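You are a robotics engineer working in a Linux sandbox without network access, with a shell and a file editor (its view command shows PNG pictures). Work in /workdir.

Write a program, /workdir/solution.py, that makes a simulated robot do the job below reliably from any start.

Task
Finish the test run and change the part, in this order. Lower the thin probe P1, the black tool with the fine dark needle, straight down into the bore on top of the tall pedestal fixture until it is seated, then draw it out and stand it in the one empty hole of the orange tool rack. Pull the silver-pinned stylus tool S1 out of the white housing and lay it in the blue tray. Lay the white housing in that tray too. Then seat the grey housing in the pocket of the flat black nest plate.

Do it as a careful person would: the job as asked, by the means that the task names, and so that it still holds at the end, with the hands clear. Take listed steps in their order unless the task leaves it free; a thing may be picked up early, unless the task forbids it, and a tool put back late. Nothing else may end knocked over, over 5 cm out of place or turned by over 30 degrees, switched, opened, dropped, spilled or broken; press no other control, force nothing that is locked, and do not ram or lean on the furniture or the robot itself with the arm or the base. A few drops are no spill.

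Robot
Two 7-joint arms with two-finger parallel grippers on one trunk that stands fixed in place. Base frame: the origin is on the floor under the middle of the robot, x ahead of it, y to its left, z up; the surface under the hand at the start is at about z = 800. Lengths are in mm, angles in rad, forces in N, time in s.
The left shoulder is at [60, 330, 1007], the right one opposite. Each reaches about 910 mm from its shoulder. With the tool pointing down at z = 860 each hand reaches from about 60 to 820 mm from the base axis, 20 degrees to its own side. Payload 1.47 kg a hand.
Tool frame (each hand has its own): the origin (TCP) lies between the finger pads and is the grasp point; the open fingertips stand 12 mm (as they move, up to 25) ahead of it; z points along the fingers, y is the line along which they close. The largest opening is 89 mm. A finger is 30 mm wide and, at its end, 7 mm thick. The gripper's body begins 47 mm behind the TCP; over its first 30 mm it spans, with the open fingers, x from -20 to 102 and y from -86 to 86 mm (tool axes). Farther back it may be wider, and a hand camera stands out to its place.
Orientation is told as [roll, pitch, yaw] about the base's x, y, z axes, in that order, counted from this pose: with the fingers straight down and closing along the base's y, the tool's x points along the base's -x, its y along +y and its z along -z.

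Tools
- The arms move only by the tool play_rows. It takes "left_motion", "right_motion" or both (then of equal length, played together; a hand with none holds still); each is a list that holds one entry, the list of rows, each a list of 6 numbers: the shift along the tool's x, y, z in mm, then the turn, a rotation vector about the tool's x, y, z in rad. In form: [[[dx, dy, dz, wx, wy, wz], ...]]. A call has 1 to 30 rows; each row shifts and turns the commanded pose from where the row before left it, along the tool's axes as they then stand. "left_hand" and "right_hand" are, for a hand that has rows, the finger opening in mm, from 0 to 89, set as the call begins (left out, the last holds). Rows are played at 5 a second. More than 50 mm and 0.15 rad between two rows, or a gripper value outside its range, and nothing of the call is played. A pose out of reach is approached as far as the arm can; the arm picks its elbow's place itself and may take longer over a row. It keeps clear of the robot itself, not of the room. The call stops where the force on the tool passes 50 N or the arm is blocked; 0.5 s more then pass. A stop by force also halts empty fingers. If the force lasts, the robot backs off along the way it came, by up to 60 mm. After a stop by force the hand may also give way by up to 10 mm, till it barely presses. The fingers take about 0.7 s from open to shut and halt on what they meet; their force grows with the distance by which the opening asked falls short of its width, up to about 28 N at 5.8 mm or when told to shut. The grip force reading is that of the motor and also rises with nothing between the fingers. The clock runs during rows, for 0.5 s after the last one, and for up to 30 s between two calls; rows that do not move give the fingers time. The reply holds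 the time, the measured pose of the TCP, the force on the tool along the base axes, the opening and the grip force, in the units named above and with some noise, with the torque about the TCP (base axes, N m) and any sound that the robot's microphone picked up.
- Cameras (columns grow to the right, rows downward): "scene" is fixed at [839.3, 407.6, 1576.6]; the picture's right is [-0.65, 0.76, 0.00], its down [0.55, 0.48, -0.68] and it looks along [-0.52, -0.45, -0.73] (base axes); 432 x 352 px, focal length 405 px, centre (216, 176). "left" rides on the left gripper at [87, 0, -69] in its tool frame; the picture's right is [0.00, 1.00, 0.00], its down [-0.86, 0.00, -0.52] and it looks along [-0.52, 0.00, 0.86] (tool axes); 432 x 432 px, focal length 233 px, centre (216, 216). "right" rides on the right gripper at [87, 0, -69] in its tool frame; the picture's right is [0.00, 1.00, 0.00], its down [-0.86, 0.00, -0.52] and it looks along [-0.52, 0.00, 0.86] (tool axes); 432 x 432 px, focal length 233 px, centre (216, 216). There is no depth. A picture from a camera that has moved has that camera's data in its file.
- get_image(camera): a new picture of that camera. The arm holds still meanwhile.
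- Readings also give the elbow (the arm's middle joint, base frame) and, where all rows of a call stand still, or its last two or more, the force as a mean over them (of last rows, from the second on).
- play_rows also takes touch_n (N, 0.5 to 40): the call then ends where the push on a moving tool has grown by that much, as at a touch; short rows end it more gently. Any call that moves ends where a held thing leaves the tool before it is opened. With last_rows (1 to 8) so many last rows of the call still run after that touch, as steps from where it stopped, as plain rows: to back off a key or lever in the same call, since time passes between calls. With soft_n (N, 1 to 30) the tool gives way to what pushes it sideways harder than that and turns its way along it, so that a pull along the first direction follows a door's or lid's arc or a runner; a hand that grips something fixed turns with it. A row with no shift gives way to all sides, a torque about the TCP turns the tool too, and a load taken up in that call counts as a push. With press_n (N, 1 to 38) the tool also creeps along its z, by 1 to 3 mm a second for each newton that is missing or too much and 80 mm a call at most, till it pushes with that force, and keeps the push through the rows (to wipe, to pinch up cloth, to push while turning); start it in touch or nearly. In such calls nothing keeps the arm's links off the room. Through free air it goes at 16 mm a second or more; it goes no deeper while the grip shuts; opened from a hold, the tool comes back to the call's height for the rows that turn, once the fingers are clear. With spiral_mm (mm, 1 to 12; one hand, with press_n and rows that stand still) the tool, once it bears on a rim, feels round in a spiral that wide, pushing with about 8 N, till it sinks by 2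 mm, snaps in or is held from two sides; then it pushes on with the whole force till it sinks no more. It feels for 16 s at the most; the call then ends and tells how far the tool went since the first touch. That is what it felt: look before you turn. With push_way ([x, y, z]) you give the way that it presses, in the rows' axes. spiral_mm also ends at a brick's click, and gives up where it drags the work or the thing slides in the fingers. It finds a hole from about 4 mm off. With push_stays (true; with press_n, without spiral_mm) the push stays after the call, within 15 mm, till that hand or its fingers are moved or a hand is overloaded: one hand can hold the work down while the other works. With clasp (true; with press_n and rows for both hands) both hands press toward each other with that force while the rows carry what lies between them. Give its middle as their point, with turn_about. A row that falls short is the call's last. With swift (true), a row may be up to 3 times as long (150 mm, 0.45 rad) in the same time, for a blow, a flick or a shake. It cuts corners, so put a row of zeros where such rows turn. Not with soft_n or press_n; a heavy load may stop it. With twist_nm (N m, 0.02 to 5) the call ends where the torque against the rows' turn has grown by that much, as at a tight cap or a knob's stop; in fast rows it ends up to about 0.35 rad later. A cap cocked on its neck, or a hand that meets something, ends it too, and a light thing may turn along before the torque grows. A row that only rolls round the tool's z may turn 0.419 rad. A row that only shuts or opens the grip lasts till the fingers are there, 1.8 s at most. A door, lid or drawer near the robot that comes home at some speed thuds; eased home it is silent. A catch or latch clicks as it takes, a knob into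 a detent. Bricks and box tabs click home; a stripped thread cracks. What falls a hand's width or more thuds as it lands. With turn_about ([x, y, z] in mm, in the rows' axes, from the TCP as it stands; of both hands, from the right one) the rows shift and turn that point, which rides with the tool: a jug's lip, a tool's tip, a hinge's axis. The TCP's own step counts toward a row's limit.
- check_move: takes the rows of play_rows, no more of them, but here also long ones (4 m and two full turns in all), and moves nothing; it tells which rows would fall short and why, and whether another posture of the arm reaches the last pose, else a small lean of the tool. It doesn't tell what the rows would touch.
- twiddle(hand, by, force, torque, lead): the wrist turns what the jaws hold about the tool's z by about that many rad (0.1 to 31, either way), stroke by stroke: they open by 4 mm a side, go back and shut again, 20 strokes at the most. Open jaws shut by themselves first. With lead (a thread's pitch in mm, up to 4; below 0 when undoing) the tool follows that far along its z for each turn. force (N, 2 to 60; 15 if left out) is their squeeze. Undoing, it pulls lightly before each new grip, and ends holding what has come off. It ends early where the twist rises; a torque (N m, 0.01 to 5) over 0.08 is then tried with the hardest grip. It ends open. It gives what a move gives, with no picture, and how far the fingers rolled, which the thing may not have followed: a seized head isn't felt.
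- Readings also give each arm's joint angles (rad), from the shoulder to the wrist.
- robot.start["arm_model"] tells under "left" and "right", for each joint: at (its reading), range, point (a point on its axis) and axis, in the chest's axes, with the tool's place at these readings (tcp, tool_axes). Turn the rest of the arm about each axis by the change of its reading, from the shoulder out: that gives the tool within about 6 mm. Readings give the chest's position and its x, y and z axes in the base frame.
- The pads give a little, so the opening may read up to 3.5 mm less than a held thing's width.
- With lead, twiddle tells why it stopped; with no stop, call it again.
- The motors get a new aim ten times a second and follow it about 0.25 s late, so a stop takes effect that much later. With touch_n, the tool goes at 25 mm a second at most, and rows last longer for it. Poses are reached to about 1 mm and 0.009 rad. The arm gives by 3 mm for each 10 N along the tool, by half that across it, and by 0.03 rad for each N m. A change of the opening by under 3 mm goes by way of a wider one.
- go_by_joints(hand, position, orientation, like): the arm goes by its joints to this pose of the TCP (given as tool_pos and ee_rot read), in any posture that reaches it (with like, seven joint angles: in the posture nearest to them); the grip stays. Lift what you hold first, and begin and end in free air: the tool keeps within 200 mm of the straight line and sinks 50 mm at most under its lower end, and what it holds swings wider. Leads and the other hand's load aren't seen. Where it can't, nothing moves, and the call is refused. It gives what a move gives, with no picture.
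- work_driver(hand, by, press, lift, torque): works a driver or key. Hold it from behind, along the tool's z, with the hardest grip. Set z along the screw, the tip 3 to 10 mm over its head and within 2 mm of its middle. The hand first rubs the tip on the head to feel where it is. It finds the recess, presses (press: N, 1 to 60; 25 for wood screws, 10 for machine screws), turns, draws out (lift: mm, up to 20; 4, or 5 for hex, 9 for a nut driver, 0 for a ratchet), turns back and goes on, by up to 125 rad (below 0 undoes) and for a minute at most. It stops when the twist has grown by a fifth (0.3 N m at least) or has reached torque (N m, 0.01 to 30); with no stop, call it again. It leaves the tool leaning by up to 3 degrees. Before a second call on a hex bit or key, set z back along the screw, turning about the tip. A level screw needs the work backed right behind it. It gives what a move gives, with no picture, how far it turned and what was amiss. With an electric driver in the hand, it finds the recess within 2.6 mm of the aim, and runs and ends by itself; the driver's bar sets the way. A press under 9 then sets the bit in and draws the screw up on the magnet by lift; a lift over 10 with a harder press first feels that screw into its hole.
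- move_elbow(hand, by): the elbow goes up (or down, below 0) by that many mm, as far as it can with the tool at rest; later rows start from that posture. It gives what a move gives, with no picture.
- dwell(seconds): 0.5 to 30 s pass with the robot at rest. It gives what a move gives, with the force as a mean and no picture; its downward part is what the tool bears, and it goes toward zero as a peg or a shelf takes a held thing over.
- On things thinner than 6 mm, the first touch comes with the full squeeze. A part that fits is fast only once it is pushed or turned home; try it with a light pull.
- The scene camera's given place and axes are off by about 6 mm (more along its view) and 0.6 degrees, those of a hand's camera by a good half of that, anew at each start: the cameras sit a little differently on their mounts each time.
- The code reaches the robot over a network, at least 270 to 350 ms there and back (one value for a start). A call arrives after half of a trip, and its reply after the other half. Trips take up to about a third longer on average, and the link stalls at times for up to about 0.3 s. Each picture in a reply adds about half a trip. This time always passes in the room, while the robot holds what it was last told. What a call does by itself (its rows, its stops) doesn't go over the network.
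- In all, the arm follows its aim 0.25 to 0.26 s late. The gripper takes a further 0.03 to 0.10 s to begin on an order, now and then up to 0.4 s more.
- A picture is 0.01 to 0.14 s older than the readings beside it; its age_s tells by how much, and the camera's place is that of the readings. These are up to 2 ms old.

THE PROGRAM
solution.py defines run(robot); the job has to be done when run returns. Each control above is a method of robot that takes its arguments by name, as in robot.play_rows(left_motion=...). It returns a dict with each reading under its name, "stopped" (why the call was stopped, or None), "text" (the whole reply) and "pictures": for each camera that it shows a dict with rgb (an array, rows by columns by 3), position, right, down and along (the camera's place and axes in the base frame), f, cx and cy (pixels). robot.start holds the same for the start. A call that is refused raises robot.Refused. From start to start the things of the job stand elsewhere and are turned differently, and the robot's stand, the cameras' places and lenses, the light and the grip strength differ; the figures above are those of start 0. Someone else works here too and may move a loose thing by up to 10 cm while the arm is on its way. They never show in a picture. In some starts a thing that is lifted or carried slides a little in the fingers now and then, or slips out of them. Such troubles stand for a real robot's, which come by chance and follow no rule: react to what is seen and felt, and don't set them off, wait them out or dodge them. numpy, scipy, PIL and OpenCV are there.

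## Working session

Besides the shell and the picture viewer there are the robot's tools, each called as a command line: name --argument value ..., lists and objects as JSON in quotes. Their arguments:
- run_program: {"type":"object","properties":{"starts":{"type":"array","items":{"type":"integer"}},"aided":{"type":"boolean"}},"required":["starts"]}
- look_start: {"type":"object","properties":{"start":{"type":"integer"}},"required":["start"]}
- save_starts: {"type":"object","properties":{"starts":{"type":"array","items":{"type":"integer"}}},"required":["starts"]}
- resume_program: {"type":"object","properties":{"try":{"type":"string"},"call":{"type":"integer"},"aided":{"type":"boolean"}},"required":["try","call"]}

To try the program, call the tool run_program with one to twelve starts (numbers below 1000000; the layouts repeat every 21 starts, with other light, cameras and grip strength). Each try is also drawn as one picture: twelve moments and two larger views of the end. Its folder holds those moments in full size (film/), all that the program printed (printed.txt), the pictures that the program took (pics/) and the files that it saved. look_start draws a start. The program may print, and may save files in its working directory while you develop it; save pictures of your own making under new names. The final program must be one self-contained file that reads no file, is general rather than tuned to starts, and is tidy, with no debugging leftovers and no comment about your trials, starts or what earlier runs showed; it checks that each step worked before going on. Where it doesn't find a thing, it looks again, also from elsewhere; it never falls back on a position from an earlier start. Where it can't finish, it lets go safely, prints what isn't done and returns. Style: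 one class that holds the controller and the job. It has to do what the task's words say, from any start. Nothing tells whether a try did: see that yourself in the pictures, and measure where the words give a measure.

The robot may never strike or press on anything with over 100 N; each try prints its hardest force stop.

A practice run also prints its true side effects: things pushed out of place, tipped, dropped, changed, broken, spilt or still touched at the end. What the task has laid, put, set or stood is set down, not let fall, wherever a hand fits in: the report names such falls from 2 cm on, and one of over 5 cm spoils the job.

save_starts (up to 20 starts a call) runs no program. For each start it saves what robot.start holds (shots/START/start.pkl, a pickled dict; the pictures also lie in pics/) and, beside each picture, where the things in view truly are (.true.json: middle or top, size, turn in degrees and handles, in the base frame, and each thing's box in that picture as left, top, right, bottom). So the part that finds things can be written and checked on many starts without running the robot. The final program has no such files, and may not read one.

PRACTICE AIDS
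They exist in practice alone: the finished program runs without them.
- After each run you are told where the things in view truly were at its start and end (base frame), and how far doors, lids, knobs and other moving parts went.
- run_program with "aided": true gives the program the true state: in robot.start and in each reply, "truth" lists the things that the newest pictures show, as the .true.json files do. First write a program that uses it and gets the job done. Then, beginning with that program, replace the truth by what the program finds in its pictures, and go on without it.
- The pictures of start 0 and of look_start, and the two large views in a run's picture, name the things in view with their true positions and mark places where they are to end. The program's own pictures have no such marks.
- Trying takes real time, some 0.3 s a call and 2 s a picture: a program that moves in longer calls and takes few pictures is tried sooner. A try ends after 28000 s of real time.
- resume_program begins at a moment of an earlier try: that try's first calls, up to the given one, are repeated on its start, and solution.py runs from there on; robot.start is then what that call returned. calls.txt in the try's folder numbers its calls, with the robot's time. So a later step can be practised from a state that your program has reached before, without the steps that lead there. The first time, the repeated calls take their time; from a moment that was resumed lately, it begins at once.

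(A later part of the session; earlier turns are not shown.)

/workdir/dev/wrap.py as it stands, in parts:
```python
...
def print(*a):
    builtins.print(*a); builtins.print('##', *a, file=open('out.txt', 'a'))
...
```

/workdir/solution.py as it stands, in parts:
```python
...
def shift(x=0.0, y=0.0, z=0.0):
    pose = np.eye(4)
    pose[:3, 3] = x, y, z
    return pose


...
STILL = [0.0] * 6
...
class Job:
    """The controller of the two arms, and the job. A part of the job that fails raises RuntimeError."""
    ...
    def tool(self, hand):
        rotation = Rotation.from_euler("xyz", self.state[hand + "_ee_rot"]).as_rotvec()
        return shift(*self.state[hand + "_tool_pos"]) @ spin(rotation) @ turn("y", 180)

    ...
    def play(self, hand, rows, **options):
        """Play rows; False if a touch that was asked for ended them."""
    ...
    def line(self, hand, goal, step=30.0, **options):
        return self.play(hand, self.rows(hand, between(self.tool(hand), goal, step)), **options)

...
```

```bash
cd /workdir && cat src/30_vision.py src/40_find.py
```

```text
    # ---- Seeing

    def look(self, hand):
        """A picture of this hand's camera, as tones relative to the table's colour."""
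        picture = self.robot.get_image(camera=hand)["pictures"][hand]
        view = SimpleNamespace(
            hand=hand, size=picture["rgb"].shape[:2], focal=picture["f"],
            centre=np.array([picture["cx"], picture["cy"]]) - 0.5,
            pose=self.camera_offset[hand] @ camera_pose(picture) @ self.mount_error[hand])
        own_hand = silhouette(view, self.hand_and_load(hand), self.tool(hand))
        view.clear = 1 - cv2.dilate(own_hand, np.ones((9, 9)))
        colours = picture["rgb"].astype(np.float32) + 4
        colours /= np.median(colours[view.clear > 0], axis=0)
        red, green, blue = np.moveaxis(colours, 2, 0)
        view.tones = {"light": colours.mean(2), "dark": 1 - colours.max(2), "orange": red - blue,
                      "blue": blue - red, "red": np.log(red / np.sqrt(green * blue))}
        return view

    def unhidden(self, name, view):
        """The pixels where neither the hand nor a known thing of like tone can be taken for this thing."""
        alike = {"dark": ("probe", "stylus", "pedestal", "nest", "rack tools"),
                 "light": HOUSINGS}.get(LOOKS[name].tone, ())
        clear = view.clear.copy()
        for other in set(alike) & set(self.things) - {name}:
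            clear[cv2.dilate(silhouette(view, self.shapes[other], self.things[other]), None) > 0] = 0
        return clear

    def fit(self, name, view, pose):
        """Slide and turn a thing on its level till its outline fits the view. Gives (quality, pose)."""
        parts, tone, step, least, _ = LOOKS[name]
        clear, image = self.unhidden(name, view), blur(view.tones[tone], 0.6)

        def moved(x, y, yaw):
            return shift(x, y) @ about(pose[:3, 3], turn("z", yaw)) @ pose

        def contrast(places, gap):
            pixels = project(view, places)
            return (sample(image, pixels - gap * normals) - sample(image, pixels + gap * normals)) / step

        for coarse in (True, False):
            points, normals = outline(view, parts, pose)
            seen = sample(clear, project(view, apply(pose, points)) + normals) > 0
            if seen.sum() < max(20, 0.5 * len(seen)):
                return 0.0, pose
            points, normals = points[seen], normals[seen]
            if coarse:
                slides, yaws = np.array(list(product(*[np.arange(-9, 10, 1.5)] * 2, [0]))), np.arange(-9, 10, 3)
                places = np.array([apply(moved(0, 0, yaw), points) + slides[:, None] for yaw in yaws])
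                scores = np.clip(contrast(places, 1.6), 0, 1).mean(2)
                yaw, slide = np.unravel_index(scores.argmax(), scores.shape)
                pose = moved(*slides[slide, :2], yaws[yaw])
        pose = moved(*climb(lambda values: np.arcsinh(contrast(apply(moved(*values), points), 1)).mean(), [1, 1, 2]))
        inside = image[silhouette(view, parts, pose) > 0]
        if not (inside.size and np.median(inside) > least):
            return 0.0, pose
        return np.clip(contrast(apply(pose, points), 1.3), 0, 1).mean() * seen.mean() ** 0.25, pose

    def search(self, name, view, rest):
        """The likeliest poses of a thing in a view; rest gives its height and which side is up."""
        parts, tone, step, _, _ = LOOKS[name]
        cell = 2.5
        x, y = np.meshgrid(np.arange(120, 950, cell), view.pose[1, 3] + np.arange(-400, 400, cell))
        level = apply(rest, parts[0])[:, 2].mean()
        pixels = project(view, np.dstack([x, y, np.full_like(x, level)]))
        plan = sample(blur(view.tones[tone], 0.7), pixels)
        edges = np.tanh(4 * (blur(plan, 0.6) - blur(plan, 2)) / step)
        edges *= cv2.erode(sample(self.unhidden(name, view), pixels), np.ones((3, 3)))
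        half = int(np.abs(np.vstack(parts)).max() * 1.2 / cell) + 6
        above = SimpleNamespace(pose=shift(z=level - 1e5), focal=1e5 / cell, centre=half, size=(2 * half + 1,) * 2)
        yaws = np.arange(0, 360 if name in PIN_TIP else 180, 10)
        scores = []
        for yaw in yaws:
            shape = silhouette(above, parts, turn("z", yaw) @ rest)
            scores.append(cv2.filter2D(edges, -1, blur(shape, 0.6) - blur(shape, 2)))
        top, which = np.max(scores, axis=0), np.argmax(scores, axis=0)
        peaks = sorted(zip(*np.nonzero((top == ndimage.maximum_filter(top, 15)) & (top > 1))), key=top.item)
        return [shift(x[peak], y[peak]) @ turn("z", yaws[which[peak]]) @ rest for peak in peaks[-4:]]

    def spot(self, view, point, tone, radius, width, reach):
        """Find a level ring (or, with radius 0, a dot) within reach of a point. Gives (quality, middle)."""
        cell, half = 0.2, radius + 2.2 * width
        steps = np.arange(-round((reach + half) / cell), round((reach + half) / cell) + 1) * cell
        x, y = np.meshgrid(steps, steps)
        plan = sample(view.tones[tone], project(view, point + np.dstack([x, y, 0 * x])))
        margin = round(reach / cell)
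        pattern = np.exp(-((np.hypot(x, y)[margin:-margin, margin:-margin] - radius) / width) ** 2)
        scores = cv2.matchTemplate(plan, pattern.astype(np.float32), cv2.TM_CCOEFF_NORMED)
        _, quality, _, place = cv2.minMaxLoc(scores)
        return quality, point + np.append((np.array(place) - margin) * cell, 0)

    def mouth(self, fixture, view, point, reach):
        """Find the bore by its red ring, or the rack's hole as a dark dot. Gives (quality, middle)."""
        if fixture == "pedestal":
            return self.spot(view, point, "red", 5.2, 1.1, reach)
        return self.spot(view, point, "dark", 0, 2.2, reach)

    def needle(self, views, pose):
        """Correct the held probe's pose by its needle, as the holding hand and the other one see it."""
        images = [blur(view.tones["dark"], 0.7) for view in views]

        def moved(x, pitch, y, roll):
            return pose @ about((0, 0, 45), nudge([x, y, 0, roll, pitch, 0]))

        def ridge(trial, along, side=np.max):
            points, darker = apply(trial, np.outer(along, (0, 0, 1))), []
            for view, image in zip(views, images):
                aside = np.cross(trial[:3, 2], points[0] - view.pose[:3, 3])
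                rows = sample(image, project(view, points + np.outer((0, -2.2, 2.2), aside / norm(aside))[:, None]))
                darker.append(rows[0] - side(rows[1:], axis=0))
            return np.array(darker)

        shaft = np.arange(36, PIN_TIP["probe"] - 2)
        across = max(product(np.arange(-4, 4.1, 0.8), (-4, 0, 4)),
                     key=lambda values: ridge(moved(*values, 0, 0), shaft)[0].clip(0).sum())
        slid = max(product(range(-14, 15), range(-27, 28, 3)),
                   key=lambda values: ridge(moved(*across, *values), shaft)[1].clip(0).sum())
        pose = moved(*across, *slid)
        for along in (shaft, np.arange(31, PIN_TIP["probe"] - 2, 0.5)):
            pose = moved(*climb(lambda values: ridge(moved(*values), along, np.mean).mean(), [0.5, 2, 0.5, 2]))
            strength = np.median(ridge(pose, shaft), axis=1, keepdims=True)
            if strength.min() < 0.1:
                raise RuntimeError("the probe's needle is not seen")
            ahead = np.arange(38, 80, 0.25)
            present = (ridge(pose, ahead) / strength).clip(0, 1).mean(0) - 0.5
            pose = pose @ shift(z=ahead[present.cumsum().argmax()] - PIN_TIP["probe"])
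        return pose

    # ---- Finding things

    def overlook(self, point, distance, lean=8):
        """A view of a point, by the hand that is at work or else by the other one."""
        for hand, more, roll in product(sorted(HANDS, key=self.parked.__contains__), (0, 17), (0, 80, -80, 140, -140)):
            pose = self.aim(hand, point, distance, lean + more, roll=roll)
            pose = shift(z=max(0, FREE_AIR - lowest(self.hand_and_load(hand), pose))) @ pose
            if self.posture(hand, pose) is not None:
                with suppress(RuntimeError):
                    self.travel(hand, pose, WIDE_OPEN)
                    return self.look(hand)
        raise RuntimeError("no hand gets a view of the place")

    def survey(self, ahead=0, aside=170):
        """Views of the near and the far half of the bench, on both sides."""
        views = []
        for hand in HANDS:
            for pose in (shift(440 + ahead, SIDE[hand] * aside, 1140) @ turn("y", 195),
                         shift(520 - ahead, SIDE[hand] * aside, 1110) @ turn("z", 180) @ turn("y", 211)):
                self.travel(hand, pose, WIDE_OPEN)
                views.append(self.look(hand))
        return views

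    def calibrate(self, hand):
        """Learn how a hand's camera sits on its mount, by seeing the bore's ring from several sides."""
        bore, sightings = apply(self.things["pedestal"], BORE), []
        for sight in ((190, 15, 0, 0, 10, 0), (180, 40, 30, 100, 0, 0), (250, 35, 0, 50, 28, 25),
                      (180, 35, 0, 0, 5, 0), (250, 35, 0, -50, 28, -25), (180, 40, -30, -100, 0, 0)):
            with suppress(RuntimeError):
                self.travel(hand, self.raised(hand, self.aim(hand, bore, *sight)), WIDE_OPEN)
                view = self.look(hand)
                quality, middle = self.mouth("pedestal", view, bore, 22)
                if quality > 0.5:
                    bore = bore if sightings else middle
                    sightings.append((view, project(view, middle)))

        def misfit(values):
            errors = [project(view, apply(view.pose @ inv(view.pose @ nudge(values[3:])), values[:3])) - pixel
                      for view, pixel in sightings]
            return np.r_[np.ravel(errors) / 0.15, (values[2] - bore[2]) / 0.5, values[3:6] / 3, values[6:] / 0.35]

        found = least_squares(misfit, np.r_[bore, np.zeros(6)])
        if len(sightings) < 4 or np.abs(found.fun).max() > 7:
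            raise RuntimeError(f"the {hand} camera is not calibrated")
        self.mount_error[hand] = self.mount_error[hand] @ nudge(found.x[3:])
        self.things["pedestal"][:2, 3] = found.x[:2]
        return nudge(found.x[3:])

    def ground(self, name, point):
        """How far over the table the floor is on which a loose thing rests at this point."""
        for holder, size, floor in (("tray", (80, 30), TRAY_FLOOR), ("nest", (30, 20), POCKET_FLOOR)):
            if holder != name and holder in self.things:
                if (np.abs(apply(inv(self.things[holder]), point)[:2]) < size).all():
                    return floor
        return 0.0

    def candidates(self, name, views):
        """What may be this thing in the views, as (quality, pose, view), the best first."""
        rests = [shift(z=TABLE)]
        if name in PIN_TIP:
            rests = [shift(z=TABLE + HEAD / 2) @ turn("y", 90), shift(z=TABLE - lowest(SHAPES[name], np.eye(4)))]
        found = [(*self.fit(name, view, shift(z=self.ground(name, seed[:3, 3])) @ seed), view)
                 for view, rest in product(views, rests) for seed in self.search(name, view, rest)]
        return sorted((match for match in found if match[0] > 0.5), key=lambda match: -match[0])

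    def note(self, name, pose, view):
        """Remember where a thing is, with the side of a housing's hole and the rack's empty hole."""
        def darkness(point):
            return sample(blur(view.tones["dark"], 1.2), project(view, apply(pose, [point])))[0]

        if name in HOUSINGS and darkness(HOUSING_HOLE * (-1, -1, 1)) > darkness(HOUSING_HOLE) + 0.15:
            pose = pose @ turn("z", 180)
        if name == "rack":
            if "rack" not in self.things:
                empty = min(RACK_HOLES, key=lambda x: sum(darkness((x + aside, 0, 65)) for aside in (-9, 9)))
                self.holes["rack"] = np.array([empty, 0, RACK_TOP])
                self.shapes["rack tools"] = [box((x - 21, x + 21), 10, (RACK_TOP, 73))
                                             for x in RACK_HOLES if x != empty]
            self.things["rack tools"] = pose
        self.things[name] = pose
        self.lost.pop(name, None)

    def confirm(self, name, view):
        """Whether a view shows a thing where it is thought to be; its pose is then brought up to date."""
        quality, pose = self.fit(name, view, self.things[name])
        if quality > LOOKS[name].match:
            self.note(name, pose, view)
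        return quality > LOOKS[name].match

    def stands_in(self, name, fixture, views):
        """Whether the views show a tool standing in a fixture's hole; its pose is then remembered."""
        seat = self.things[fixture] @ shift(*self.holes[fixture]) @ shift(z=SEATS[name][fixture])
        matches = [self.fit(name, view, seat @ turn("z", yaw) @ turn("y", 180))
                   for view, yaw in product(views, range(0, 180, 18))]
        quality, pose = best(match for match in matches if apart(match[1], seat) < 7)
        if quality > LOOKS[name].match:
            self.note(name, pose, views[0])
        return quality > LOOKS[name].match

    def find(self, name):
        """Look for a thing round its last place, then all over the bench, and check it from close by."""
        if name in self.things:
            self.lost[name] = self.things.pop(name)
        rounds = [self.survey, lambda: self.survey(90, 300)]
        if name in self.lost:
            last = np.append(self.lost[name][:2, 3], TABLE)
            rounds.insert(0, lambda: [self.overlook(last, 330)])
            for fixture in SEATS.get(name, ()):
                hole = apply(self.where(fixture), self.holes[fixture])
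                if norm((hole - last)[:2]) < 25 and self.stands_in(name, fixture, [self.overlook(hole, 220, 42)]):
                    return
        for views in rounds:
            for _, guess, _ in self.candidates(name, views())[:3]:
                with suppress(RuntimeError):
                    for quality, pose, view in self.candidates(name, [self.overlook(guess[:3, 3], 200)])[:1]:
                        if quality > LOOKS[name].match and apart(pose, guess) < 40:
                            return self.note(name, pose, view)
        raise RuntimeError(f"the {name} is not found")

    def where(self, name):
        if name not in self.things:
            self.find(name)
        return self.things[name]

    def clear_spot(self):
        """A point on the table, far from all things, that both hands reach."""
        spots = [shift(x, y, TABLE) for x, y in product(range(360, 580, 20), range(-120, 121, 20))]
        return max(spots, key=lambda spot: min(self.clearance([box(1, 1, (0, 1))], spot), 110)
                   - 0.15 * apart(spot, shift(500, 0, TABLE)))
```

```bash
cd /workdir && cat src/50_handle.py src/60_job.py; cat dev/wrap.py
```

```text
    # ---- Taking and putting

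    @staticmethod
    def neck_grips(hands, sides=(1, -1), leans=(0, 20, 35), rolls=(0, 18, -18)):
        """Grips on a lying tool's neck. Side 1 has the camera over the pin; the hand leans over the head."""
        return [Grip(hand, shift(-11.5 * side, 0, fingertip(NECK) - 8) @ turn("y", side * (90 - lean))
                     @ turn("z", roll + face) @ shift(z=-16.5), 26, 0, NECK)
                for roll, lean, hand, side, face in product(rolls, leans, hands, sides, (0, 180))]

    @staticmethod
    def cone_grips(name, hands, angles, depth):
        """Light grips on the points of a tool's cones, with these angles between the fingers and the pin."""
        span = CONE_SPAN[name]
        return [Grip(hand, shift(-6 * np.sin(np.radians(2 * angle)), 0, fingertip(span) - depth)
                     @ turn("y", angle) @ turn("z", face), span + 14, span - 2.6, span)
                for angle, hand, face in product(angles, hands, (0, 180))]

    @staticmethod
    def housing_grips(hands, leans, yaws=(90, -90)):
        """Grips on a housing's ends (yaw 90 or -90) or its sides, with the fingertips clear of the nest's rim."""
        grips = []
        for lean, hand, yaw in product(leans, hands, yaws):
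            width = 62 if yaw % 180 else 40
            over = 4 + 15 * abs(np.sin(np.radians(lean)))
            grasp = shift(z=fingertip(width)) @ turn("y", -lean) @ shift(z=over) @ turn("x", 180) @ turn("z", yaw)
            grips.append(Grip(hand, grasp, width + 14, 0, width))
        return grips

    def any_grips(self, name):
        if name in HOUSINGS:
            return self.housing_grips(HANDS, (0, 15, -15, 28, -28), (90, -90, 0, 180))
        return self.neck_grips(HANDS) + self.cone_grips(name, HANDS, (90, -90, 55, -55, 125, -125, 155, -155), 7)

    def grip_pose(self, name, grip):
        """The hand's pose for a grip, with the fingertips just clear of what the thing rests on."""
        pose = self.things[name] @ inv(grip.grasp)
        reach = min(lowest(hand_parts(opening), pose) for opening in (grip.opening, grip.width))
        return shift(z=np.clip(lowest(SHAPES[name], self.things[name]) + 2 - reach, 0, 7)) @ pose

    def can_grip(self, name, grip):
        pose, parts = self.grip_pose(name, grip), hand_parts(grip.opening)
        if pose[2, 2] > -0.55 or lowest(parts, pose) < TABLE + 1:
            return False
        if sum(hand == grip.hand and apart(pose, failed) < 5 and askew(pose, failed) < 6
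               for hand, failed in self.failed_grips) > 1:
            return False
        return (all(self.clearance(parts, shift(z=height) @ pose, [name]) > 1.5 for height in (0, 20, 45))
                and self.posture(grip.hand, pose) is not None)

    def hover(self, hand, goal, name, opening=None):
        """Go over a goal and look at a thing there; False if it had to be looked for elsewhere."""
        self.travel(hand, self.raised(hand, shift(z=60) @ goal @ shift(x=-30)), opening)
        if self.confirm(name, self.look(hand)):
            return True
        self.find(name)
        return False

    def close_on(self, name, pose, grip):
        """Shut the fingers on a thing at this pose; they centre it and turn it square."""
        hand = grip.hand
        self.fingers(hand, grip.squeeze)
        if not -1.7 < self.state[hand + "_width"] - grip.width < 2.5:
            raise RuntimeError(f"the {name} is not in the {hand} hand")
        grasp = inv(self.tool(hand)) @ pose
        across = max(np.vstack([grasp[:3, :3].T, -grasp[:3, :3].T]), key=lambda axis: axis[1])
        grasp = shift(y=-grasp[1, 3]) @ about(grasp[:3, 3], spin(np.cross(across, (0, 1, 0)))) @ grasp
        self.things.pop(name, None)
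        self.held[hand] = SimpleNamespace(name=name, grasp=grasp, squeeze=grip.squeeze, width=grip.width)

    def pick(self, name, grips):
        """Take a thing by the first of these grips that fits. Gives the hand, or None if no grip fits."""
        for _ in range(4):
            before = self.where(name)
            grip = next((grip for grip in grips if self.can_grip(name, grip)), None)
            if grip is None:
                return None
            self.failed_grips.append((grip.hand, self.grip_pose(name, grip)))
            if (self.hover(grip.hand, self.grip_pose(name, grip), name, grip.opening)
                    and apart(before, self.things[name]) < 7 and askew(before, self.things[name]) < 8):
                break
        else:
            raise RuntimeError(f"the {name} is not seen from over it")
        hand, goal = grip.hand, self.grip_pose(name, grip)
        try:
            self.line(hand, self.raised(hand, shift(z=60) @ goal, TABLE), 15)
            if not (self.line(hand, shift(z=24) @ goal, 5, touch_n=5) and self.settle(hand, shift(z=24) @ goal, 1.2)
                    and self.line(hand, shift(z=2) @ goal, 2.5, touch_n=4)):
                if apart(self.tool(hand), goal) > 4:
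                    raise RuntimeError(f"the {hand} hand met something on its way to the {name}")
            self.settle(hand, goal)
            self.close_on(name, self.things[name], grip)
        except RuntimeError:
            self.fingers(hand, grip.opening)
            raise
        self.failed_grips.pop()
        self.line(hand, shift(z=36 if name in PIN_TIP else 12) @ self.tool(hand), 4)
        return hand

    def fetch(self, name, grips):
        """Get a thing into a hand by one of these grips, moving it to a clear spot first if none fits."""
        for hand, load in self.held.items():
            if load.name == name:
                return hand
        for _ in range(3):
            hand = self.pick(name, grips)
            if hand:
                return hand
            hand = self.pick(name, self.any_grips(name))
            if not hand:
                break
            self.put_aside(hand)
        raise RuntimeError(f"no grip fits the {name}")

    def release(self, hand):
        load = self.held.pop(hand)
        self.things[load.name] = self.tool(hand) @ load.grasp
        self.fingers(hand, load.width + 6)

    def put(self, hand, places, holder=None):
        """Set the held thing down at the first of these places in reach (in the holder's frame, if any).
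        Gives the height of its lowest point when it touched down."""
        load = self.held[hand]
        for _ in range(3):
            origin = self.where(holder) if holder else np.eye(4)
            goals = [place @ inv(load.grasp) for place in places]
            goal = next((goal for goal in goals if goal[2, 2] < -0.6
                         and self.clearance(self.hand_and_load(hand), origin @ goal, [holder, "stylus"]) > 2
                         and self.posture(hand, origin @ goal) is not None), None)
            if goal is None:
                raise RuntimeError(f"no place for the {load.name} is in reach")
            if not holder:
                self.travel(hand, self.raised(hand, goal))
                break
            if self.hover(hand, origin @ goal, holder):
                goal = self.things[holder] @ goal
                break
        else:
            raise RuntimeError(f"the {holder} is not seen from over it")
        self.line(hand, self.raised(hand, shift(z=45) @ goal, TABLE), 15)
        for height, step in ((18, 5), (6, 1.5)):
            if not (self.line(hand, shift(z=height) @ goal, step, touch_n=4)
                    and self.settle(hand, shift(z=height) @ goal, height / 15)):
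                break
        else:
            self.line(hand, shift(z=-8) @ goal, 1, touch_n=3)
        bottom = lowest(SHAPES[load.name], self.tool(hand) @ load.grasp)
        if self.tool(hand)[2, 3] > goal[2, 3] + 17:
            raise RuntimeError(f"something is in the way of the {load.name}")
        self.release(hand)
        if load.name in PIN_TIP:
            pivot, pin = self.things[load.name][:3, 3], self.things[load.name][:3, 2]
            self.things[load.name] = (shift(*pivot[:2], TABLE + self.ground(load.name, pivot) + HEAD / 2)
                                      @ turn("z", heading(pin)) @ turn("y", 90))
        else:
            self.things[load.name] = goal @ load.grasp
        self.line(hand, shift(z=25) @ self.tool(hand), 5)
        return bottom

    def put_aside(self, hand):
        spot = self.clear_spot()
        places = [spot @ turn("z", yaw) for yaw in (90, 45, 0, -45, -90, 135, -135, 180)]
        if self.held[hand].name in PIN_TIP:
            places = [place @ shift(-20, 0, HEAD / 2 + max(2, 55 * np.sin(np.radians(dip)) - 9))
                      @ turn("y", 90 + dip) @ turn("z", face)
                      for dip, place, face in product((0, 15, -20, 40), places[:6], (0, 180))]
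        self.put(hand, places)

    # ---- The probe

    def hand_over(self):
        """Pass the probe from the right hand, which has its neck, to the left, which takes its head."""
        offer = self.clear_spot() @ shift(z=125) @ turn("z", -70) @ turn("y", 125)
        grasp = self.held["right"].grasp
        self.travel("right", min((offer @ turn("z", face) @ inv(grasp) for face in (0, 180)), key=lambda p: p[2, 2]))
        goal = offer @ turn("z", 180) @ inv(HEAD_GRIP.grasp)
        self.travel("left", goal @ shift(z=-80), HEAD_GRIP.opening, company=True)
        goal = shift(*(self.tool("right") @ grasp - offer)[:3, 3]) @ goal
        try:
            self.line("left", goal @ shift(z=-32), 15)
            self.settle("left", goal @ shift(z=-32), 1.5)
            if self.line("left", goal @ shift(z=-2), 3, touch_n=4):
                self.settle("left", goal, 1)
            self.close_on("probe", goal @ HEAD_GRIP.grasp, HEAD_GRIP)
            del self.held["right"]
        finally:
            empty = "right" if "left" in self.held else "left"
            self.fingers(empty, 56)
            self.line(empty, self.tool(empty) @ shift(z=-70), 12)

    def hold_probe(self):
        """Get the probe into the left hand, with its needle ahead of the fingers."""
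        if not self.held and self.where("probe")[2, 2] < -0.9:
            self.pick("probe", [HEAD_GRIP._replace(grasp=HEAD_GRIP.grasp @ turn("z", face)) for face in (0, 180)])
        if "left" not in self.held:
            self.fetch("probe", self.neck_grips(["right"], sides=[1], leans=[0]))
            self.hand_over()

    def sight_needle(self, fixture, mouth):
        """Measure the needle against a hole's mouth with both cameras. Gives the mouth's place."""
        views = [self.look("left"), self.look("right")]
        qualities, middles = zip(*[self.mouth(fixture, view, mouth, 6) for view in views])
        if min(qualities) < 0.5 or norm(middles[0] - middles[1]) > 4:
            raise RuntimeError(f"the {fixture}'s hole is not seen")
        views[1].pose = shift(*(middles[0] - middles[1])) @ views[1].pose
        load, tool = self.held["left"], self.tool("left")
        load.grasp = inv(tool) @ self.needle(views, tool @ load.grasp)
        return middles[0]

    def insert(self, fixture, facing, watching):
        """Lower the probe into a fixture's hole till it bears. The left camera faces one way and the
        right one watches from about a right angle to that. Gives the depth of the needle's tip."""
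        def poised(height):
            upright = shift(*mouth) @ shift(z=height + PIN_TIP["probe"]) @ turn("z", facing + 90) @ turn("x", 180)
            return upright @ inv(self.held["left"].grasp)

        self.hold_probe()
        mouth = apply(self.where(fixture), self.holes[fixture])
        self.travel("left", poised(32))
        if not self.confirm(fixture, self.look("left")):
            self.find(fixture)
            mouth = apply(self.things[fixture], self.holes[fixture])
            self.travel("left", poised(32))
        mouth = apply(self.things[fixture], self.holes[fixture])
        swing = watching - heading(mouth - self.shoulder["right"])
        roll = np.copysign(90, watching - facing) - swing
        self.travel("right", self.aim("right", mouth + (0, 0, 20), 185, 48, swing, roll, 15), 0, company=True)
        for height in (13, 3):
            mouth = self.sight_needle(fixture, mouth)
            free = self.line("left", poised(height), 2.5, touch_n=3) and self.settle("left", poised(height), 0.4)
        for height, step, force in ((-5, 1, 2.5), (-22, 2, 4), (-42, 1, 4)):
            free = free and self.line("left", poised(height), step, touch_n=force)
        return (poised(0) - self.tool("left"))[2, 3]

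    def draw_out(self, depth):
        self.line("left", shift(z=max(depth, 0) + 18) @ self.tool("left"), 3)

    # ---- The steps of the job

    def learn_bench(self):
        views = self.survey()
        self.things = {}
        quality, pose = best((quality * self.mouth("pedestal", view, apply(pose, BORE), 8)[0], pose)
                             for quality, pose, view in self.candidates("pedestal", views))
        if quality > 0.4:
            self.things["pedestal"] = pose
        self.where("pedestal")
        for hand in reversed(HANDS):
            correction = self.calibrate(hand)
            for view in views:
                view.pose = view.pose @ correction if view.hand == hand else view.pose
        nested = []
        for quality, pose, view in self.candidates("white housing", views):
            pose = self.fit("white housing", view, shift(z=POCKET_FLOOR) @ pose)[1]
            nested.append((quality * self.fit("nest", view, shift(z=-POCKET_FLOOR) @ pose)[0], pose))
        quality, pose = best(nested)
        if quality < 0.4:
            raise RuntimeError("the white housing is not seen in the nest plate")
        for yaw in (0, 180):
            self.things["white housing"] = pose @ turn("z", yaw)
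            self.things["nest"] = pose @ turn("z", yaw) @ shift(z=-POCKET_FLOOR)
            if self.stands_in("stylus", "white housing", views):
                break
        for name in ("rack", "tray", "grey housing", "probe"):
            for quality, pose, view in self.candidates(name, views)[:1]:
                if quality > max(0.72, LOOKS[name].match):
                    self.note(name, pose, view)
            self.where(name)

    def test_run(self):
        self.clicked = False
        depth = self.insert("pedestal", 15, 95)
        seated = 20 < depth < 39 and (self.clicked or depth > 31)
        if seated:
            self.read(self.robot.dwell(seconds=1))
        if seated and apart(self.held["left"].grasp, HEAD_GRIP.grasp) > 4:
            self.release("left")
            self.settle("left", self.things["probe"] @ inv(HEAD_GRIP.grasp))
            self.close_on("probe", self.things["probe"], HEAD_GRIP)
        with suppress(RuntimeError):
            self.draw_out(depth)
        if not seated:
            raise RuntimeError("the probe did not go home in the bore")

    def rack_probe(self):
        depth = self.insert("rack", 135, 45)
        if not 24 < depth < 40:
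            self.draw_out(depth)
            raise RuntimeError("the probe did not go into the rack's hole")
        self.release("left")
        self.fingers("left", HEAD_GRIP.opening)
        self.line("left", shift(z=55) @ self.tool("left"), 8)
        if not self.stands_in("probe", "rack", [self.look("left"), self.look("right")]):
            self.lost["probe"] = self.things.pop("probe")
            raise RuntimeError("the probe is not seen standing in the rack")

    def check_in_tray(self, name):
        view = self.overlook(self.things[name][:3, 3], 200)
        if not (self.confirm("tray", view) and self.confirm(name, view)):
            self.find(name)
        corners = apply(inv(self.things["tray"]) @ self.things[name], np.vstack(SHAPES[name]))
        if (np.abs(corners[:, :2]) > (84, 34)).any():
            raise RuntimeError(f"the {name} does not lie in the tray")

    def lay_stylus(self):
        if not self.held and self.where("stylus")[2, 2] < -0.9:
            self.pick("stylus", self.cone_grips("stylus", HANDS, (50, -50), 11))
        hand = self.fetch("stylus", self.neck_grips(["right"]))
        self.put(hand, [turn("z", end) @ shift(-61, 0, TRAY_FLOOR + HEAD / 2 + dip / 4) @ turn("y", 90 + dip)
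                        @ turn("z", face) for dip in ([15] if self.held[hand].squeeze else [0])
                        for end, face in product((0, 180), repeat=2)], "tray")
        self.check_in_tray("stylus")

    def lay_white_housing(self):
        hand = self.fetch("white housing", self.housing_grips(["right"], (8, 16, 25)))
        free_end = -np.sign((inv(self.where("tray")) @ self.where("stylus"))[0, 3])
        self.put(hand, [shift(37 * free_end, 0, TRAY_FLOOR) @ turn("z", yaw) for yaw in (0, 180)], "tray")
        self.check_in_tray("white housing")

    def seat_grey_housing(self):
        pockets = [shift(z=POCKET_FLOOR) @ turn("z", yaw) for yaw in (0, 180)]
        grips = [grip for pocket, grip in product(pockets, self.housing_grips(["right"], (8, 16, 25)))
                 if self.stretch("right", self.where("nest") @ pocket @ inv(grip.grasp)) < 622]
        bottom = self.put(self.fetch("grey housing", grips), pockets, "nest")
        if not self.confirm("grey housing", self.overlook(self.things["nest"][:3, 3], 200)):
            self.find("grey housing")
        corners = apply(inv(self.things["nest"]) @ self.things["grey housing"], SHAPES["grey housing"][0])
        if bottom > TABLE + POCKET_FLOOR + 1.1 or (np.abs(corners[:, :2]) > (32.8, 21.8)).any():
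            raise RuntimeError("the grey housing is not down in the pocket")

    def attempt(self, title, step):
        """Try a step again and again; every third time it begins afresh, with empty hands."""
        for count in range(ATTEMPTS):
            try:
                if count and count % 3 == 0:
                    for hand in list(self.held):
                        self.put_aside(hand)
                step()
                return True
            except (RuntimeError, self.robot.Refused) as trouble:
                print(f"While {title}: {trouble}")
        return False

    def run(self):
        steps = [("finding the things on the bench", self.learn_bench),
                 ("seating probe P1 in the pedestal's bore", self.test_run),
                 ("standing P1 in the rack", self.rack_probe),
                 ("laying stylus S1 in the tray", self.lay_stylus),
                 ("laying the white housing in the tray", self.lay_white_housing),
                 ("seating the grey housing in the nest plate", self.seat_grey_housing)]
        while steps and self.attempt(*steps[0]):
            del steps[0]
        for hand in HANDS:
            with suppress(RuntimeError, self.robot.Refused):
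                if hand in self.held:
                    self.put_aside(hand)
            with suppress(RuntimeError, self.robot.Refused):
                self.park(hand)
        print("Not done: " + "; ".join(title for title, _ in steps) if steps else "The job is done.")


def run(robot):
    Job(robot).run()


# ---------------- development wrapper ----------------
import builtins, pickle, time, traceback
np.set_printoptions(suppress=True, precision=2, linewidth=200)
def print(*a):
    builtins.print(*a); builtins.print('##', *a, file=open('out.txt', 'a'))
def _f(v):
    if isinstance(v, np.ndarray) and v.shape == (4, 4):
        return '<%.1f %.1f %.1f|x%.1f z%.0f t%.1f>' % (*v[:3, 3], heading(v[:3, 0]), heading(v[:3, 2]), np.degrees(np.arccos(np.clip(-v[2, 2], -1, 1))))
    if isinstance(v, np.ndarray): return str(v.round(1))
    if isinstance(v, SimpleNamespace): return 'view%d' % getattr(v, 'n', -1)
    if isinstance(v, (float, np.floating)): return '%.2f' % v
    if isinstance(v, (list, tuple)): return '[' + ' '.join(_f(x) for x in v[:5 if isinstance(v, tuple) else 2]) + ']'
    return str(v)[:60]
_depth = [0]; _views = []
def _log(*a): builtins.print(' ' * _depth[0], *a, file=open('out.txt', 'a'))
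def _wrap(name, enter):
    f = getattr(Job, name)
    def g(self, *a, **k):
        head = '%s(%s)' % (name, ' '.join(_f(x) for x in a if not (isinstance(x, list) and x and isinstance(x[0], (Grip, np.ndarray)))))
        if enter: _log('%.0f' % self.state['time'], head)
        _depth[0] += 1
        try: r = f(self, *a, **k)
        except Exception as e:
            _depth[0] -= 1; _log('!', name, str(e)[:150]); raise
        _depth[0] -= 1
        extra = ''
        if name in ('line', 'settle'):
            if r and (name == 'line' and apart(self.tool(a[0]), a[1]) < 5): return r
            extra = 'err %s %.1f F %s' % (_f((self.tool(a[0]) - a[1])[:3, 3]), askew(self.tool(a[0]), a[1]), self.state[a[0] + '_contact_force'])
        if name in ('glide', 'swing') and r: return r
        if name == 'close_on': h = a[2].hand; extra = 'w %s f %s G %s' % (self.state[h + '_width'], self.state[h + '_finger_force'], _f(self.held[h].grasp)); head = 'close_on(%s %s %s)' % (a[0], h, _f(self.tool(h)))
        if name == 'sight_needle': extra = 'G ' + _f(self.held['left'].grasp) + ' tip ' + _f(apply(self.tool('left') @ self.held['left'].grasp, (0, 0, 55)) - r)
        if name in ('confirm', 'stands_in'): extra = _f(self._q) + ' ' + _f(self.things.get(a[0]))
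        if not enter or r is not None: _log('%.0f' % self.state['time'], head if not enter else name, '->', _f(r), extra)
        return r
    setattr(Job, name, g)
for _n in 'find pick put put_aside hand_over insert learn_bench test_run rack_probe lay_stylus lay_white_housing seat_grey_housing survey'.split(): _wrap(_n, True)
for _n in 'confirm stands_in candidates close_on sight_needle calibrate line settle glide swing'.split(): _wrap(_n, False)
_look, _fit = Job.look, Job.fit
def look(self, hand):
    box_ = {}; robot = self.robot
    self.robot = SimpleNamespace(get_image=lambda camera: box_.setdefault('r', robot.get_image(camera=camera)))
    try: v = _look(self, hand)
    finally: self.robot = robot
    v.n = len(_views); self._q = 0.0
    _views.append(dict(hand=hand, rgb=box_['r']['pictures'][hand]['rgb'], pose=v.pose, tool=self.tool(hand), parts=self.hand_and_load(hand), things=dict(self.things), shapes=dict(self.shapes), holes=dict(self.holes),
                       held={h: dict(vars(l)) for h, l in self.held.items()}, time=self.state['time'], truth=box_['r'].get('truth')))
    return v
def fit(self, *a, **k):
    r = _fit(self, *a, **k); self._q = max(self._q, r[0]); return r
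Job.look, Job.fit = look, fit
def run(robot):
    t = time.time(); c = time.process_time()
    try: Job(robot).run()
    except Exception: print(traceback.format_exc())
    finally: pickle.dump(_views, open('views.pkl', 'wb')); _log('real %.0f cpu %.0f views %d' % (time.time() - t, time.process_time() - c, len(_views)))
```

```bash
cd /workdir && tail -40 solution.py; ls runs | tail -8; ls runs/017_start3; grep -n "" runs/017_start3/calls.txt | tail -75 | cut -c1-150
```

```text
                 ("seating probe P1 in the pedestal's bore", self.test_run),
                 ("standing P1 in the rack", self.rack_probe),
                 ("laying stylus S1 in the tray", self.lay_stylus),
                 ("laying the white housing in the tray", self.lay_white_housing),
                 ("seating the grey housing in the nest plate", self.seat_grey_housing)]
        while steps and self.attempt(*steps[0]):
            del steps[0]
        for hand in HANDS:
            with suppress(RuntimeError, self.robot.Refused):
                if hand in self.held:
                    self.put_aside(hand)
            with suppress(RuntimeError, self.robot.Refused):
                self.park(hand)
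        print("Not done: " + "; ".join(title for title, _ in steps) if steps else "The job is done.")


def run(robot):
    Job(robot).run()
np.set_printoptions(suppress=True, precision=1, linewidth=200)
def run(robot):
    j=Job(robot);f=open('out.txt','w')
    def e(h,g): return np.r_[(j.tool(h)-g)[:3,3],np.degrees(twist(j.tool(h)@inv(g)))].round(1)
    for h,g in (('right',shift(731,-177,850)@turn('z',180)@turn('y',188)),('left',shift(450,100,915)@turn('z',135)@turn('y',168))):
        j.travel(h,shift(z=45)@g);print(h,'start',e(h,shift(z=45)@g),file=f)
        R=g[:3,:3].T
        for d in ((0,.5,0),(0,-.5,0),(.5,0,0),(-.5,0,0)):
            o=[]
            for i in range(6): j.play(h,[[*(R@d),0,0,0]]);o.append(e(h,shift(z=45)@g)[:3])
            print(d,*o,file=f)
        for rep in range(2):
            j.line(h,shift(z=40)@g)
            for z in range(36,0,-4):
                if rep==0: j.play(h,[[*(R@(0,0,-2)),0,0,0]]*2,touch_n=4)
                else: j.play(h,[[*(R@(shift(z=z)@g-j.tool(h))[:3,3]/2),0,0,0]]*2,touch_n=4)
                print(rep,z,j.state['time'],e(h,shift(z=z)@g),file=f)
        j.line(h,shift(z=40)@g);print('up',e(h,shift(z=40)@g),file=f);j.line(h,g,2,touch_n=4);print('down',e(h,g),file=f)
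        for i in range(4): j.play(h,[STILL]*3);print('still',e(h,g),file=f)
        for n in (3,8):
            j.line(h,shift(z=40)@g);j.play(h,j.rows(h,between(j.tool(h),g,4))+[STILL]*n,touch_n=4);print('down+still',n,e(h,g),file=f)
    f.close()
015_start7
015_start8
016_start0
016_start1
016_start3
017_start0
017_start3
018_start3
calls.txt
film
film.png
out.txt
pics
printed.txt
solution.py
views.pkl
235:235 396.1 s play_rows
236:236 396.5 s get_image
237:237 398.0 s play_rows
238:238 399.4 s play_rows
239:239 402.0 s go_by_joints
240:240 403.6 s play_rows
241:241 404.0 s get_image
242:242 405.7 s play_rows
243:243 408.1 s play_rows
244:244 410.9 s play_rows
245:245 412.1 s play_rows
246:246 413.1 s play_rows
247:247 414.2 s play_rows
248:248 415.2 s play_rows
249:249 416.2 s play_rows
250:250 418.1 s play_rows
251:251 419.8 s play_rows
252:252 421.6 s play_rows
253:253 422.0 s check_move
254:254 425.0 s play_rows
255:255 426.2 s play_rows
256:256 426.5 s get_image
257:257 428.6 s play_rows
258:258 430.6 s play_rows
259:259 431.6 s play_rows
260:260 434.2 s play_rows
261:261 435.3 s play_rows
262:262 436.8 s play_rows
263:263 437.8 s play_rows
264:264 438.8 s play_rows
265:265 439.9 s play_rows
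266:266 442.1 s play_rows
267:267 443.3 s play_rows
268:268 445.3 s play_rows
269:269 447.0 s play_rows
270:270 448.2 s play_rows
271:271 449.7 s play_rows
272:272 452.6 s go_by_joints
273:273 454.0 s play_rows
274:274 454.3 s get_image
275:275 455.9 s play_rows
276:276 457.3 s play_rows
277:277 459.2 s go_by_joints
278:278 461.0 s play_rows
279:279 461.3 s get_image
280:280 463.0 s play_rows
281:281 465.4 s play_rows
282:282 466.7 s play_rows
283:283 469.3 s play_rows
284:284 470.5 s play_rows
285:285 471.5 s play_rows
286:286 473.2 s play_rows
287:287 474.9 s play_rows
288:288 476.8 s play_rows
289:289 477.1 s check_move
290:290 478.3 s play_rows
291:291 479.5 s play_rows
292:292 479.8 s get_image
293:293 481.7 s play_rows
294:294 483.7 s play_rows
295:295 486.2 s play_rows
296:296 487.2 s play_rows
297:297 488.2 s play_rows
298:298 490.9 s play_rows
299:299 492.1 s play_rows
300:300 494.2 s play_rows
301:301 495.8 s play_rows
302:302 497.2 s play_rows
303:303 498.5 s play_rows
304:304 500.6 s go_by_joints
305:305 502.0 s play_rows
306:306 502.4 s get_image
307:307 503.9 s play_rows
308:308 506.0 s go_by_joints
309:309 507.2 s play_rows
```

```bash
cd /workdir && sed -n '/seat_grey_housing/,$p' runs/017_start3/out.txt | cut -c1-220; cat dev/rv.py; ls shots | head -30
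```

```text
 396 seat_grey_housing()
  396 pick(grey housing)
   404 confirm(grey housing view35) -> True 0.96 <352.0 -52.8 800.0|x-113.9 z0 t180.0>
   408 settle(right <349.4 -51.6 850.3|x-23.9 z-24 t8.0> 1.20) -> True err [ 0.2 -0.6  0.7] 0.4 F [0.0, 0.4, -0.1]
   416 settle(right <349.4 -51.6 826.3|x-23.9 z-24 t8.0>) -> True err [-0.1 -0.4 -0.2] 0.3 F [-0.7, -0.4, -0.7]
   418 close_on(grey housing right <349.3 -52.0 826.1|x-23.8 z-26 t7.8>) -> None w 61.9 f 27.8 G <-0.8 0.0 26.2|x90.0 z0 t7.8>
  420 pick -> right 
  420 put(right nest)
   426 confirm(nest view36) -> True 0.99 <734.2 -77.0 800.0|x-90.3 z0 t180.0>
   432 settle(right <731.4 -77.0 851.1|x-0.3 z-0 t7.8> 1.20) -> True err [-0.3  0.1  0.5] 0.4 F [0.6, 0.1, -0.6]
   440 settle(right <731.4 -77.0 839.1|x-0.3 z-0 t7.8> 0.40) -> True err [ 0.1  0.1 -0.3] 0.4 F [-1.1, -0.2, -0.1]
   442 line(right <731.4 -77.0 825.1|x-0.3 z-0 t7.8> 1) -> False err [ 2.  -0.6 10.1] 0.4 F [-0.1, 0.2, 1.0]
  445 put -> 808.94 
  454 confirm(grey housing view37) -> True 0.99 <736.1 -77.2 807.0|x-89.8 z1 t180.0>
 ! seat_grey_housing the grey housing is not down in the pocket
## While seating the grey housing in the nest plate: the grey housing is not down in the pocket
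 454 seat_grey_housing()
  454 pick(grey housing)
   461 confirm(grey housing view38) -> True 1.00 <736.4 -77.1 807.0|x-90.0 z1 t180.0>
   467 settle(right <733.6 -77.1 857.3|x0.0 z0 t8.0> 1.20) -> True err [-0.3 -0.  -0.4] 0.2 F [0.7, 0.4, -0.1]
   472 settle(right <733.6 -77.1 833.3|x0.0 z0 t8.0>) -> True err [-0.2 -0.   0.1] 0.2 F [-0.6, -0.1, 0.8]
   473 close_on(grey housing right <733.4 -77.2 833.3|x-0.0 z-2 t8.1>) -> None w 62.3 f 28.0 G <-0.7 0.0 26.5|x90.0 z0 t8.1>
  475 pick -> right 
  475 put(right nest)
   480 confirm(nest view39) -> True 0.99 <734.0 -77.0 800.0|x-90.4 z0 t180.0>
   484 settle(right <731.0 -77.0 851.3|x-0.4 z-0 t8.1> 1.20) -> True err [-0.7 -0.3 -0.9] 0.5 F [0.4, 1.0, -0.4]
   488 settle(right <731.0 -77.0 839.3|x-0.4 z-0 t8.1> 0.40) -> True err [-0.3 -0.1 -0.1] 0.2 F [0.5, 0.5, -0.3]
   491 line(right <731.0 -77.0 825.3|x-0.4 z-0 t8.1> 1) -> False err [ 0.5 -0.5  8. ] 0.2 F [0.4, 0.1, -0.2]
  494 put -> 806.95 
  502 confirm(grey housing view40) -> True 1.00 <734.6 -77.1 807.0|x-90.4 z-180 t180.0>
## The job is done.
 real 509 cpu 19 views 41
import sys,glob,pickle,time,os
sys.path.insert(0,'/workdir/dev')
exec(''.join(open(f).read() for f in sorted(glob.glob('/workdir/src/*.py'))))
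np.set_printoptions(suppress=True,precision=2,linewidth=220)
def sheet(ims,cols,out='/workdir/dev/v.png'):
    h=max(i.shape[0] for i in ims);w=max(i.shape[1] for i in ims)
    M=np.zeros((h*((len(ims)+cols-1)//cols),w*min(cols,len(ims)),3),np.uint8)
    for k,i in enumerate(ims):
        if i.ndim==2: i=np.dstack([i]*3)
        M[h*(k//cols):h*(k//cols)+i.shape[0],w*(k%cols):w*(k%cols)+i.shape[1]]=i
    cv2.imwrite(out,M[...,::-1])
def lab(im,t):
    im=np.ascontiguousarray(im).copy();cv2.putText(im,t,(2,12),0,.42,(255,255,0),1);return im
START=pickle.load(open('/workdir/shots/0/start.pkl','rb'))
_c={}
def views(run):
    if run not in _c: _c.clear();_c[run]=pickle.load(open(f'/workdir/runs/{run}/views.pkl','rb'))
    return _c[run]
def setup(run,n):
    d=views(run)[n];h=d['hand'];P=d['pose']
    pic=dict(rgb=d['rgb'],f=232.9,cx=216,cy=216,position=P[:3,3],right=P[:3,0],down=P[:3,1],along=P[:3,2])
    j=Job(SimpleNamespace(start=START,get_image=lambda camera:{'pictures':{h:pic}}))
    j.camera_offset={h:np.eye(4)};j.tool=lambda h:d['tool'];j.hand_and_load=lambda h:d['parts'];j.things=dict(d['things']);j.shapes.update({k:x for k,x in d['shapes'].items() if k not in SHAPES});j.holes=d['holes']
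    j.held={k:SimpleNamespace(**x) for k,x in d['held'].items()}
    v=j.look(h);v.rgb=d['rgb'];v.n=n;return j,v
def draw(v,items,scale=1,crop=None,gamma=1):
    im=cv2.resize((255*(v.rgb/255)**gamma).astype(np.uint8),None,fx=scale,fy=scale,interpolation=cv2.INTER_CUBIC)
    for n,p in items:
        for u in project(v,apply(p,outline(v,LOOKS[n][0],p)[0])): cv2.circle(im,tuple(int(a) for a in ((u+.5)*scale)),0,(255,0,0))
    if crop:
        c=((project(v,apply(items[0][1],np.vstack(LOOKS[items[0][0]][0])).mean(0))+.5)*scale).astype(int);im=cv2.getRectSubPix(im,(crop,crop),(float(c[0]),float(c[1])))
    return lab(im,str(v.n))
def F(v): return '<%.1f %.1f %.1f|x%.1f z%.0f t%.1f>' % (*v[:3, 3], heading(v[:3, 0]), heading(v[:3, 2]), np.degrees(np.arccos(np.clip(-v[2, 2], -1, 1))))
if __name__=='__main__':
    sheet([lab(views(a.split(':')[0])[int(n)]['rgb'],a.split(':')[0]+' '+n) for a in sys.argv[1:] for n in a.split(':')[1].split(',')],4)
0
1
10
11
12
13
14
15
16
17
18
19
2
20
21
22
3
4
42
5
6
7
8
9
```

```bash
cd /workdir && cat src/*.py > solution.py && cat >> solution.py <<'EOF'
import pickle
np.set_printoptions(suppress=True, precision=2, linewidth=200)
def run(robot):
    S=pickle.load(open('/workdir/shots/3/start.pkl','rb'))
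    j=Job(SimpleNamespace(start=S));j.robot=robot;j.state.update(robot.start);f=open('out.txt','w');h='right'
    def T(tag):
        t=robot.get_image(camera='right')['truth']
        o={}
        for x in t:
            if 'nest' in x['name'] or 'grey' in x['name'] or 'housing' in x['name']: o[x['name']]=x
        print(tag,j.state['time'],j.tool(h)[:3,3],j.state['right_contact_force'],file=f)
        for k,x in o.items(): print('    ',{a:b for a,b in x.items() if a not in('box','size','handles')},file=f)
        f.flush();return o
    T('start')
    g=j.tool(h)
    for off in ((2,0),(0,3)):
        j.line(h,shift(*off)@g,2)
        j.line(h,shift(*off,-12)@g,1,touch_n=3);T('touch')
        j.play(h,[STILL]*3,press_n=6,spiral_mm=4,push_way=(g[:3,:3].T@(0,0,-1)).tolist());print(j.state['text'][:400],file=f);T('spiral')
        j.line(h,shift(z=6)@j.tool(h),2)
EOF
```

```text
(no output)
```

resume_program --try "runs/017_start3" --call 265 --aided true

```text
start 3: the program ran to its end; ended at 489 s after 13 calls; force stops 0; side effects: housing is still touched; picture: runs/019_start3/film.png
truly, at the start (base frame, mm): thin probe tool middle [647.0, 17.0, 810.0], turned -164.0 degrees; pedestal fixture bore top [697.0, 91.0, 850.0], turned -90.0 degrees; left tool rack hole top [450.0, 254.0, 804.0], turned -90.0 degrees; stylus tool middle [739.0, -94.0, 843.0], turned -84.0 degrees; blue parts tray top [450.0, -180.0, 803.0], turned -90.0 degrees; reader housing middle [734.0, -78.0, 814.0], turned -90.0 degrees; reader housing middle [352.0, -53.0, 807.0], turned -114.0 degrees; nest plate pocket top [734.0, -78.0, 807.0], turned -90.0 degrees; stylus tool middle [450.0, 146.0, 838.0], turned -90.0 degrees; thick probe tool middle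 [450.0, 199.0, 837.0], turned -90.0 degrees; parts tray middle [450.0, -180.0, 807.0], turned -90.0 degrees; tool rack middle [450.0, 200.0, 820.0], turned -90.0 degrees
truly, at the end (base frame, mm): thin probe tool middle [450.0, 255.0, 837.0], turned -45.0 degrees; pedestal fixture bore top [696.0, 91.0, 850.0], turned -90.0 degrees; left tool rack hole top [450.0, 254.0, 804.0], turned -90.0 degrees; blue parts tray top [450.0, -180.0, 803.0], turned -90.0 degrees; reader housing middle [451.0, -142.0, 811.0], turned 90.0 degrees; reader housing middle [734.0, -77.0, 816.0], turned -90.0 degrees; nest plate pocket top [731.0, -76.0, 807.0], turned -90.0 degrees; nest plate middle [731.0, -76.0, 805.0], turned -90.0 degrees; pedestal fixture middle [696.0, 91.0, 841.0], turned -90.0 degrees; parts tray middle [450.0, -180.0, 807.0], turned -90.0 degrees; thick probe tool middle [450.0, 199.0, 837.0], turned -90.0 degrees; stylus tool middle [450.0, 146.0, 838.0], turned -90.0 degrees; rotary fixture middle [750.0, 284.0, 820.0], turned -90.0 degrees; tool rack middle [450.0, 200.0, 820.0], turned -90.0 degrees; key tool middle [750.0, 294.0, 850.0], turned -90.0 degrees
```

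```bash
cd /workdir && grep -v "451\.\|'housing', 'middle': \[45" runs/019_start3/out.txt | cut -c1-330
```

```text
start 439.9 [731.6 -76.8 839. ] [-0.2, 0.2, 0.5]
     {'name': 'reader housing', 'centre': [735.0, -77.0, 820.0], 'yaw': -90.0, 'tilt': 0, 'foot_top_z': [813.0, 828.0]}
     {'name': 'nest plate pocket', 'top': [734.0, -78.0, 807.0], 'yaw': -90.0}
     {'name': 'nest plate', 'centre': [734.0, -78.0, 805.0], 'yaw': -90.0, 'tilt': 0, 'foot_top_z': [800.0, 809.0]}
touch 444.1 [734.5 -76.9 835.1] [-0.6, 0.9, 0.7]
     {'name': 'reader housing', 'centre': [737.0, -77.0, 816.0], 'yaw': -90.0, 'tilt': 0, 'foot_top_z': [809.0, 824.0]}
     {'name': 'nest plate pocket', 'top': [734.0, -78.0, 807.0], 'yaw': -90.0}
     {'name': 'nest plate', 'centre': [734.0, -78.0, 805.0], 'yaw': -90.0, 'tilt': 0, 'foot_top_z': [800.0, 809.0]}
time: 462.0
left_tool_pos: [340.4, 430.3, 1079.9]
left_ee_rot: [-0.007, -0.002, -3.136]
left_contact_force: [0.7, 0.0, 0.3]
left_mean force: [-0.02, -0.06, -0.02]
left_moment: [-0.01, -0.01, -0.02]
left_width: 42.4
left_finger_force: 0.0
left_joint angles: [-0.545, -0.621, 0.145, 2.264, 0.079, 1.494, -0.428]
left_elbow: [-46.6, 258.5, 1275.6]
right_tool_pos: [728.1, -74.3, 832.9]
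right_ee_rot: [0.
spiral 462.0 [728.1 -74.3 832.9] [-1.8, -0.9, 5.2]
     {'name': 'reader housing', 'centre': [731.0, -74.0, 814.0], 'yaw': -90.0, 'tilt': 0, 'foot_top_z': [807.0, 821.0]}
     {'name': 'nest plate pocket', 'top': [732.0, -75.0, 807.0], 'yaw': -90.0}
     {'name': 'nest plate', 'centre': [732.0, -75.0, 805.0], 'yaw': -90.0, 'tilt': 0, 'foot_top_z': [800.0, 809.0]}
touch 468.9 [732.3 -74.8 835.1] [0.6, 0.3, -0.1]
     {'name': 'reader housing', 'centre': [735.0, -75.0, 816.0], 'yaw': -90.0, 'tilt': 0, 'foot_top_z': [809.0, 824.0]}
     {'name': 'nest plate pocket', 'top': [731.0, -74.0, 807.0], 'yaw': -90.0}
     {'name': 'nest plate', 'centre': [731.0, -74.0, 805.0], 'yaw': -90.0, 'tilt': 0, 'foot_top_z': [800.0, 809.0]}
time: 486.9
left_tool_pos: [340.4, 430.3, 1079.9]
left_ee_rot: [-0.007, -0.002, -3.136]
left_contact_force: [0.0, -0.3, 0.3]
left_mean force: [0.05, 0.03, 0.02]
left_moment: [0.02, -0.02, -0.02]
left_width: 42.4
left_finger_force: 0.0
left_joint angles: [-0.545, -0.621, 0.145, 2.264, 0.079, 1.494, -0.428]
left_elbow: [-46.6, 258.5, 1275.6]
right_tool_pos: [731.5, -76.2, 834.9]
right_ee_rot: [-0.00
spiral 486.9 [731.5 -76.2 834.9] [-0.4, 1.8, 5.2]
     {'name': 'reader housing', 'centre': [735.0, -76.0, 816.0], 'yaw': -91.0, 'tilt': 1, 'foot_top_z': [809.0, 824.0]}
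     {'name': 'nest plate pocket', 'top': [732.0, -75.0, 807.0], 'yaw': -91.0}
     {'name': 'nest plate', 'centre': [732.0, -75.0, 805.0], 'yaw': -91.0, 'tilt': 0, 'foot_top_z': [800.0, 809.0]}
```

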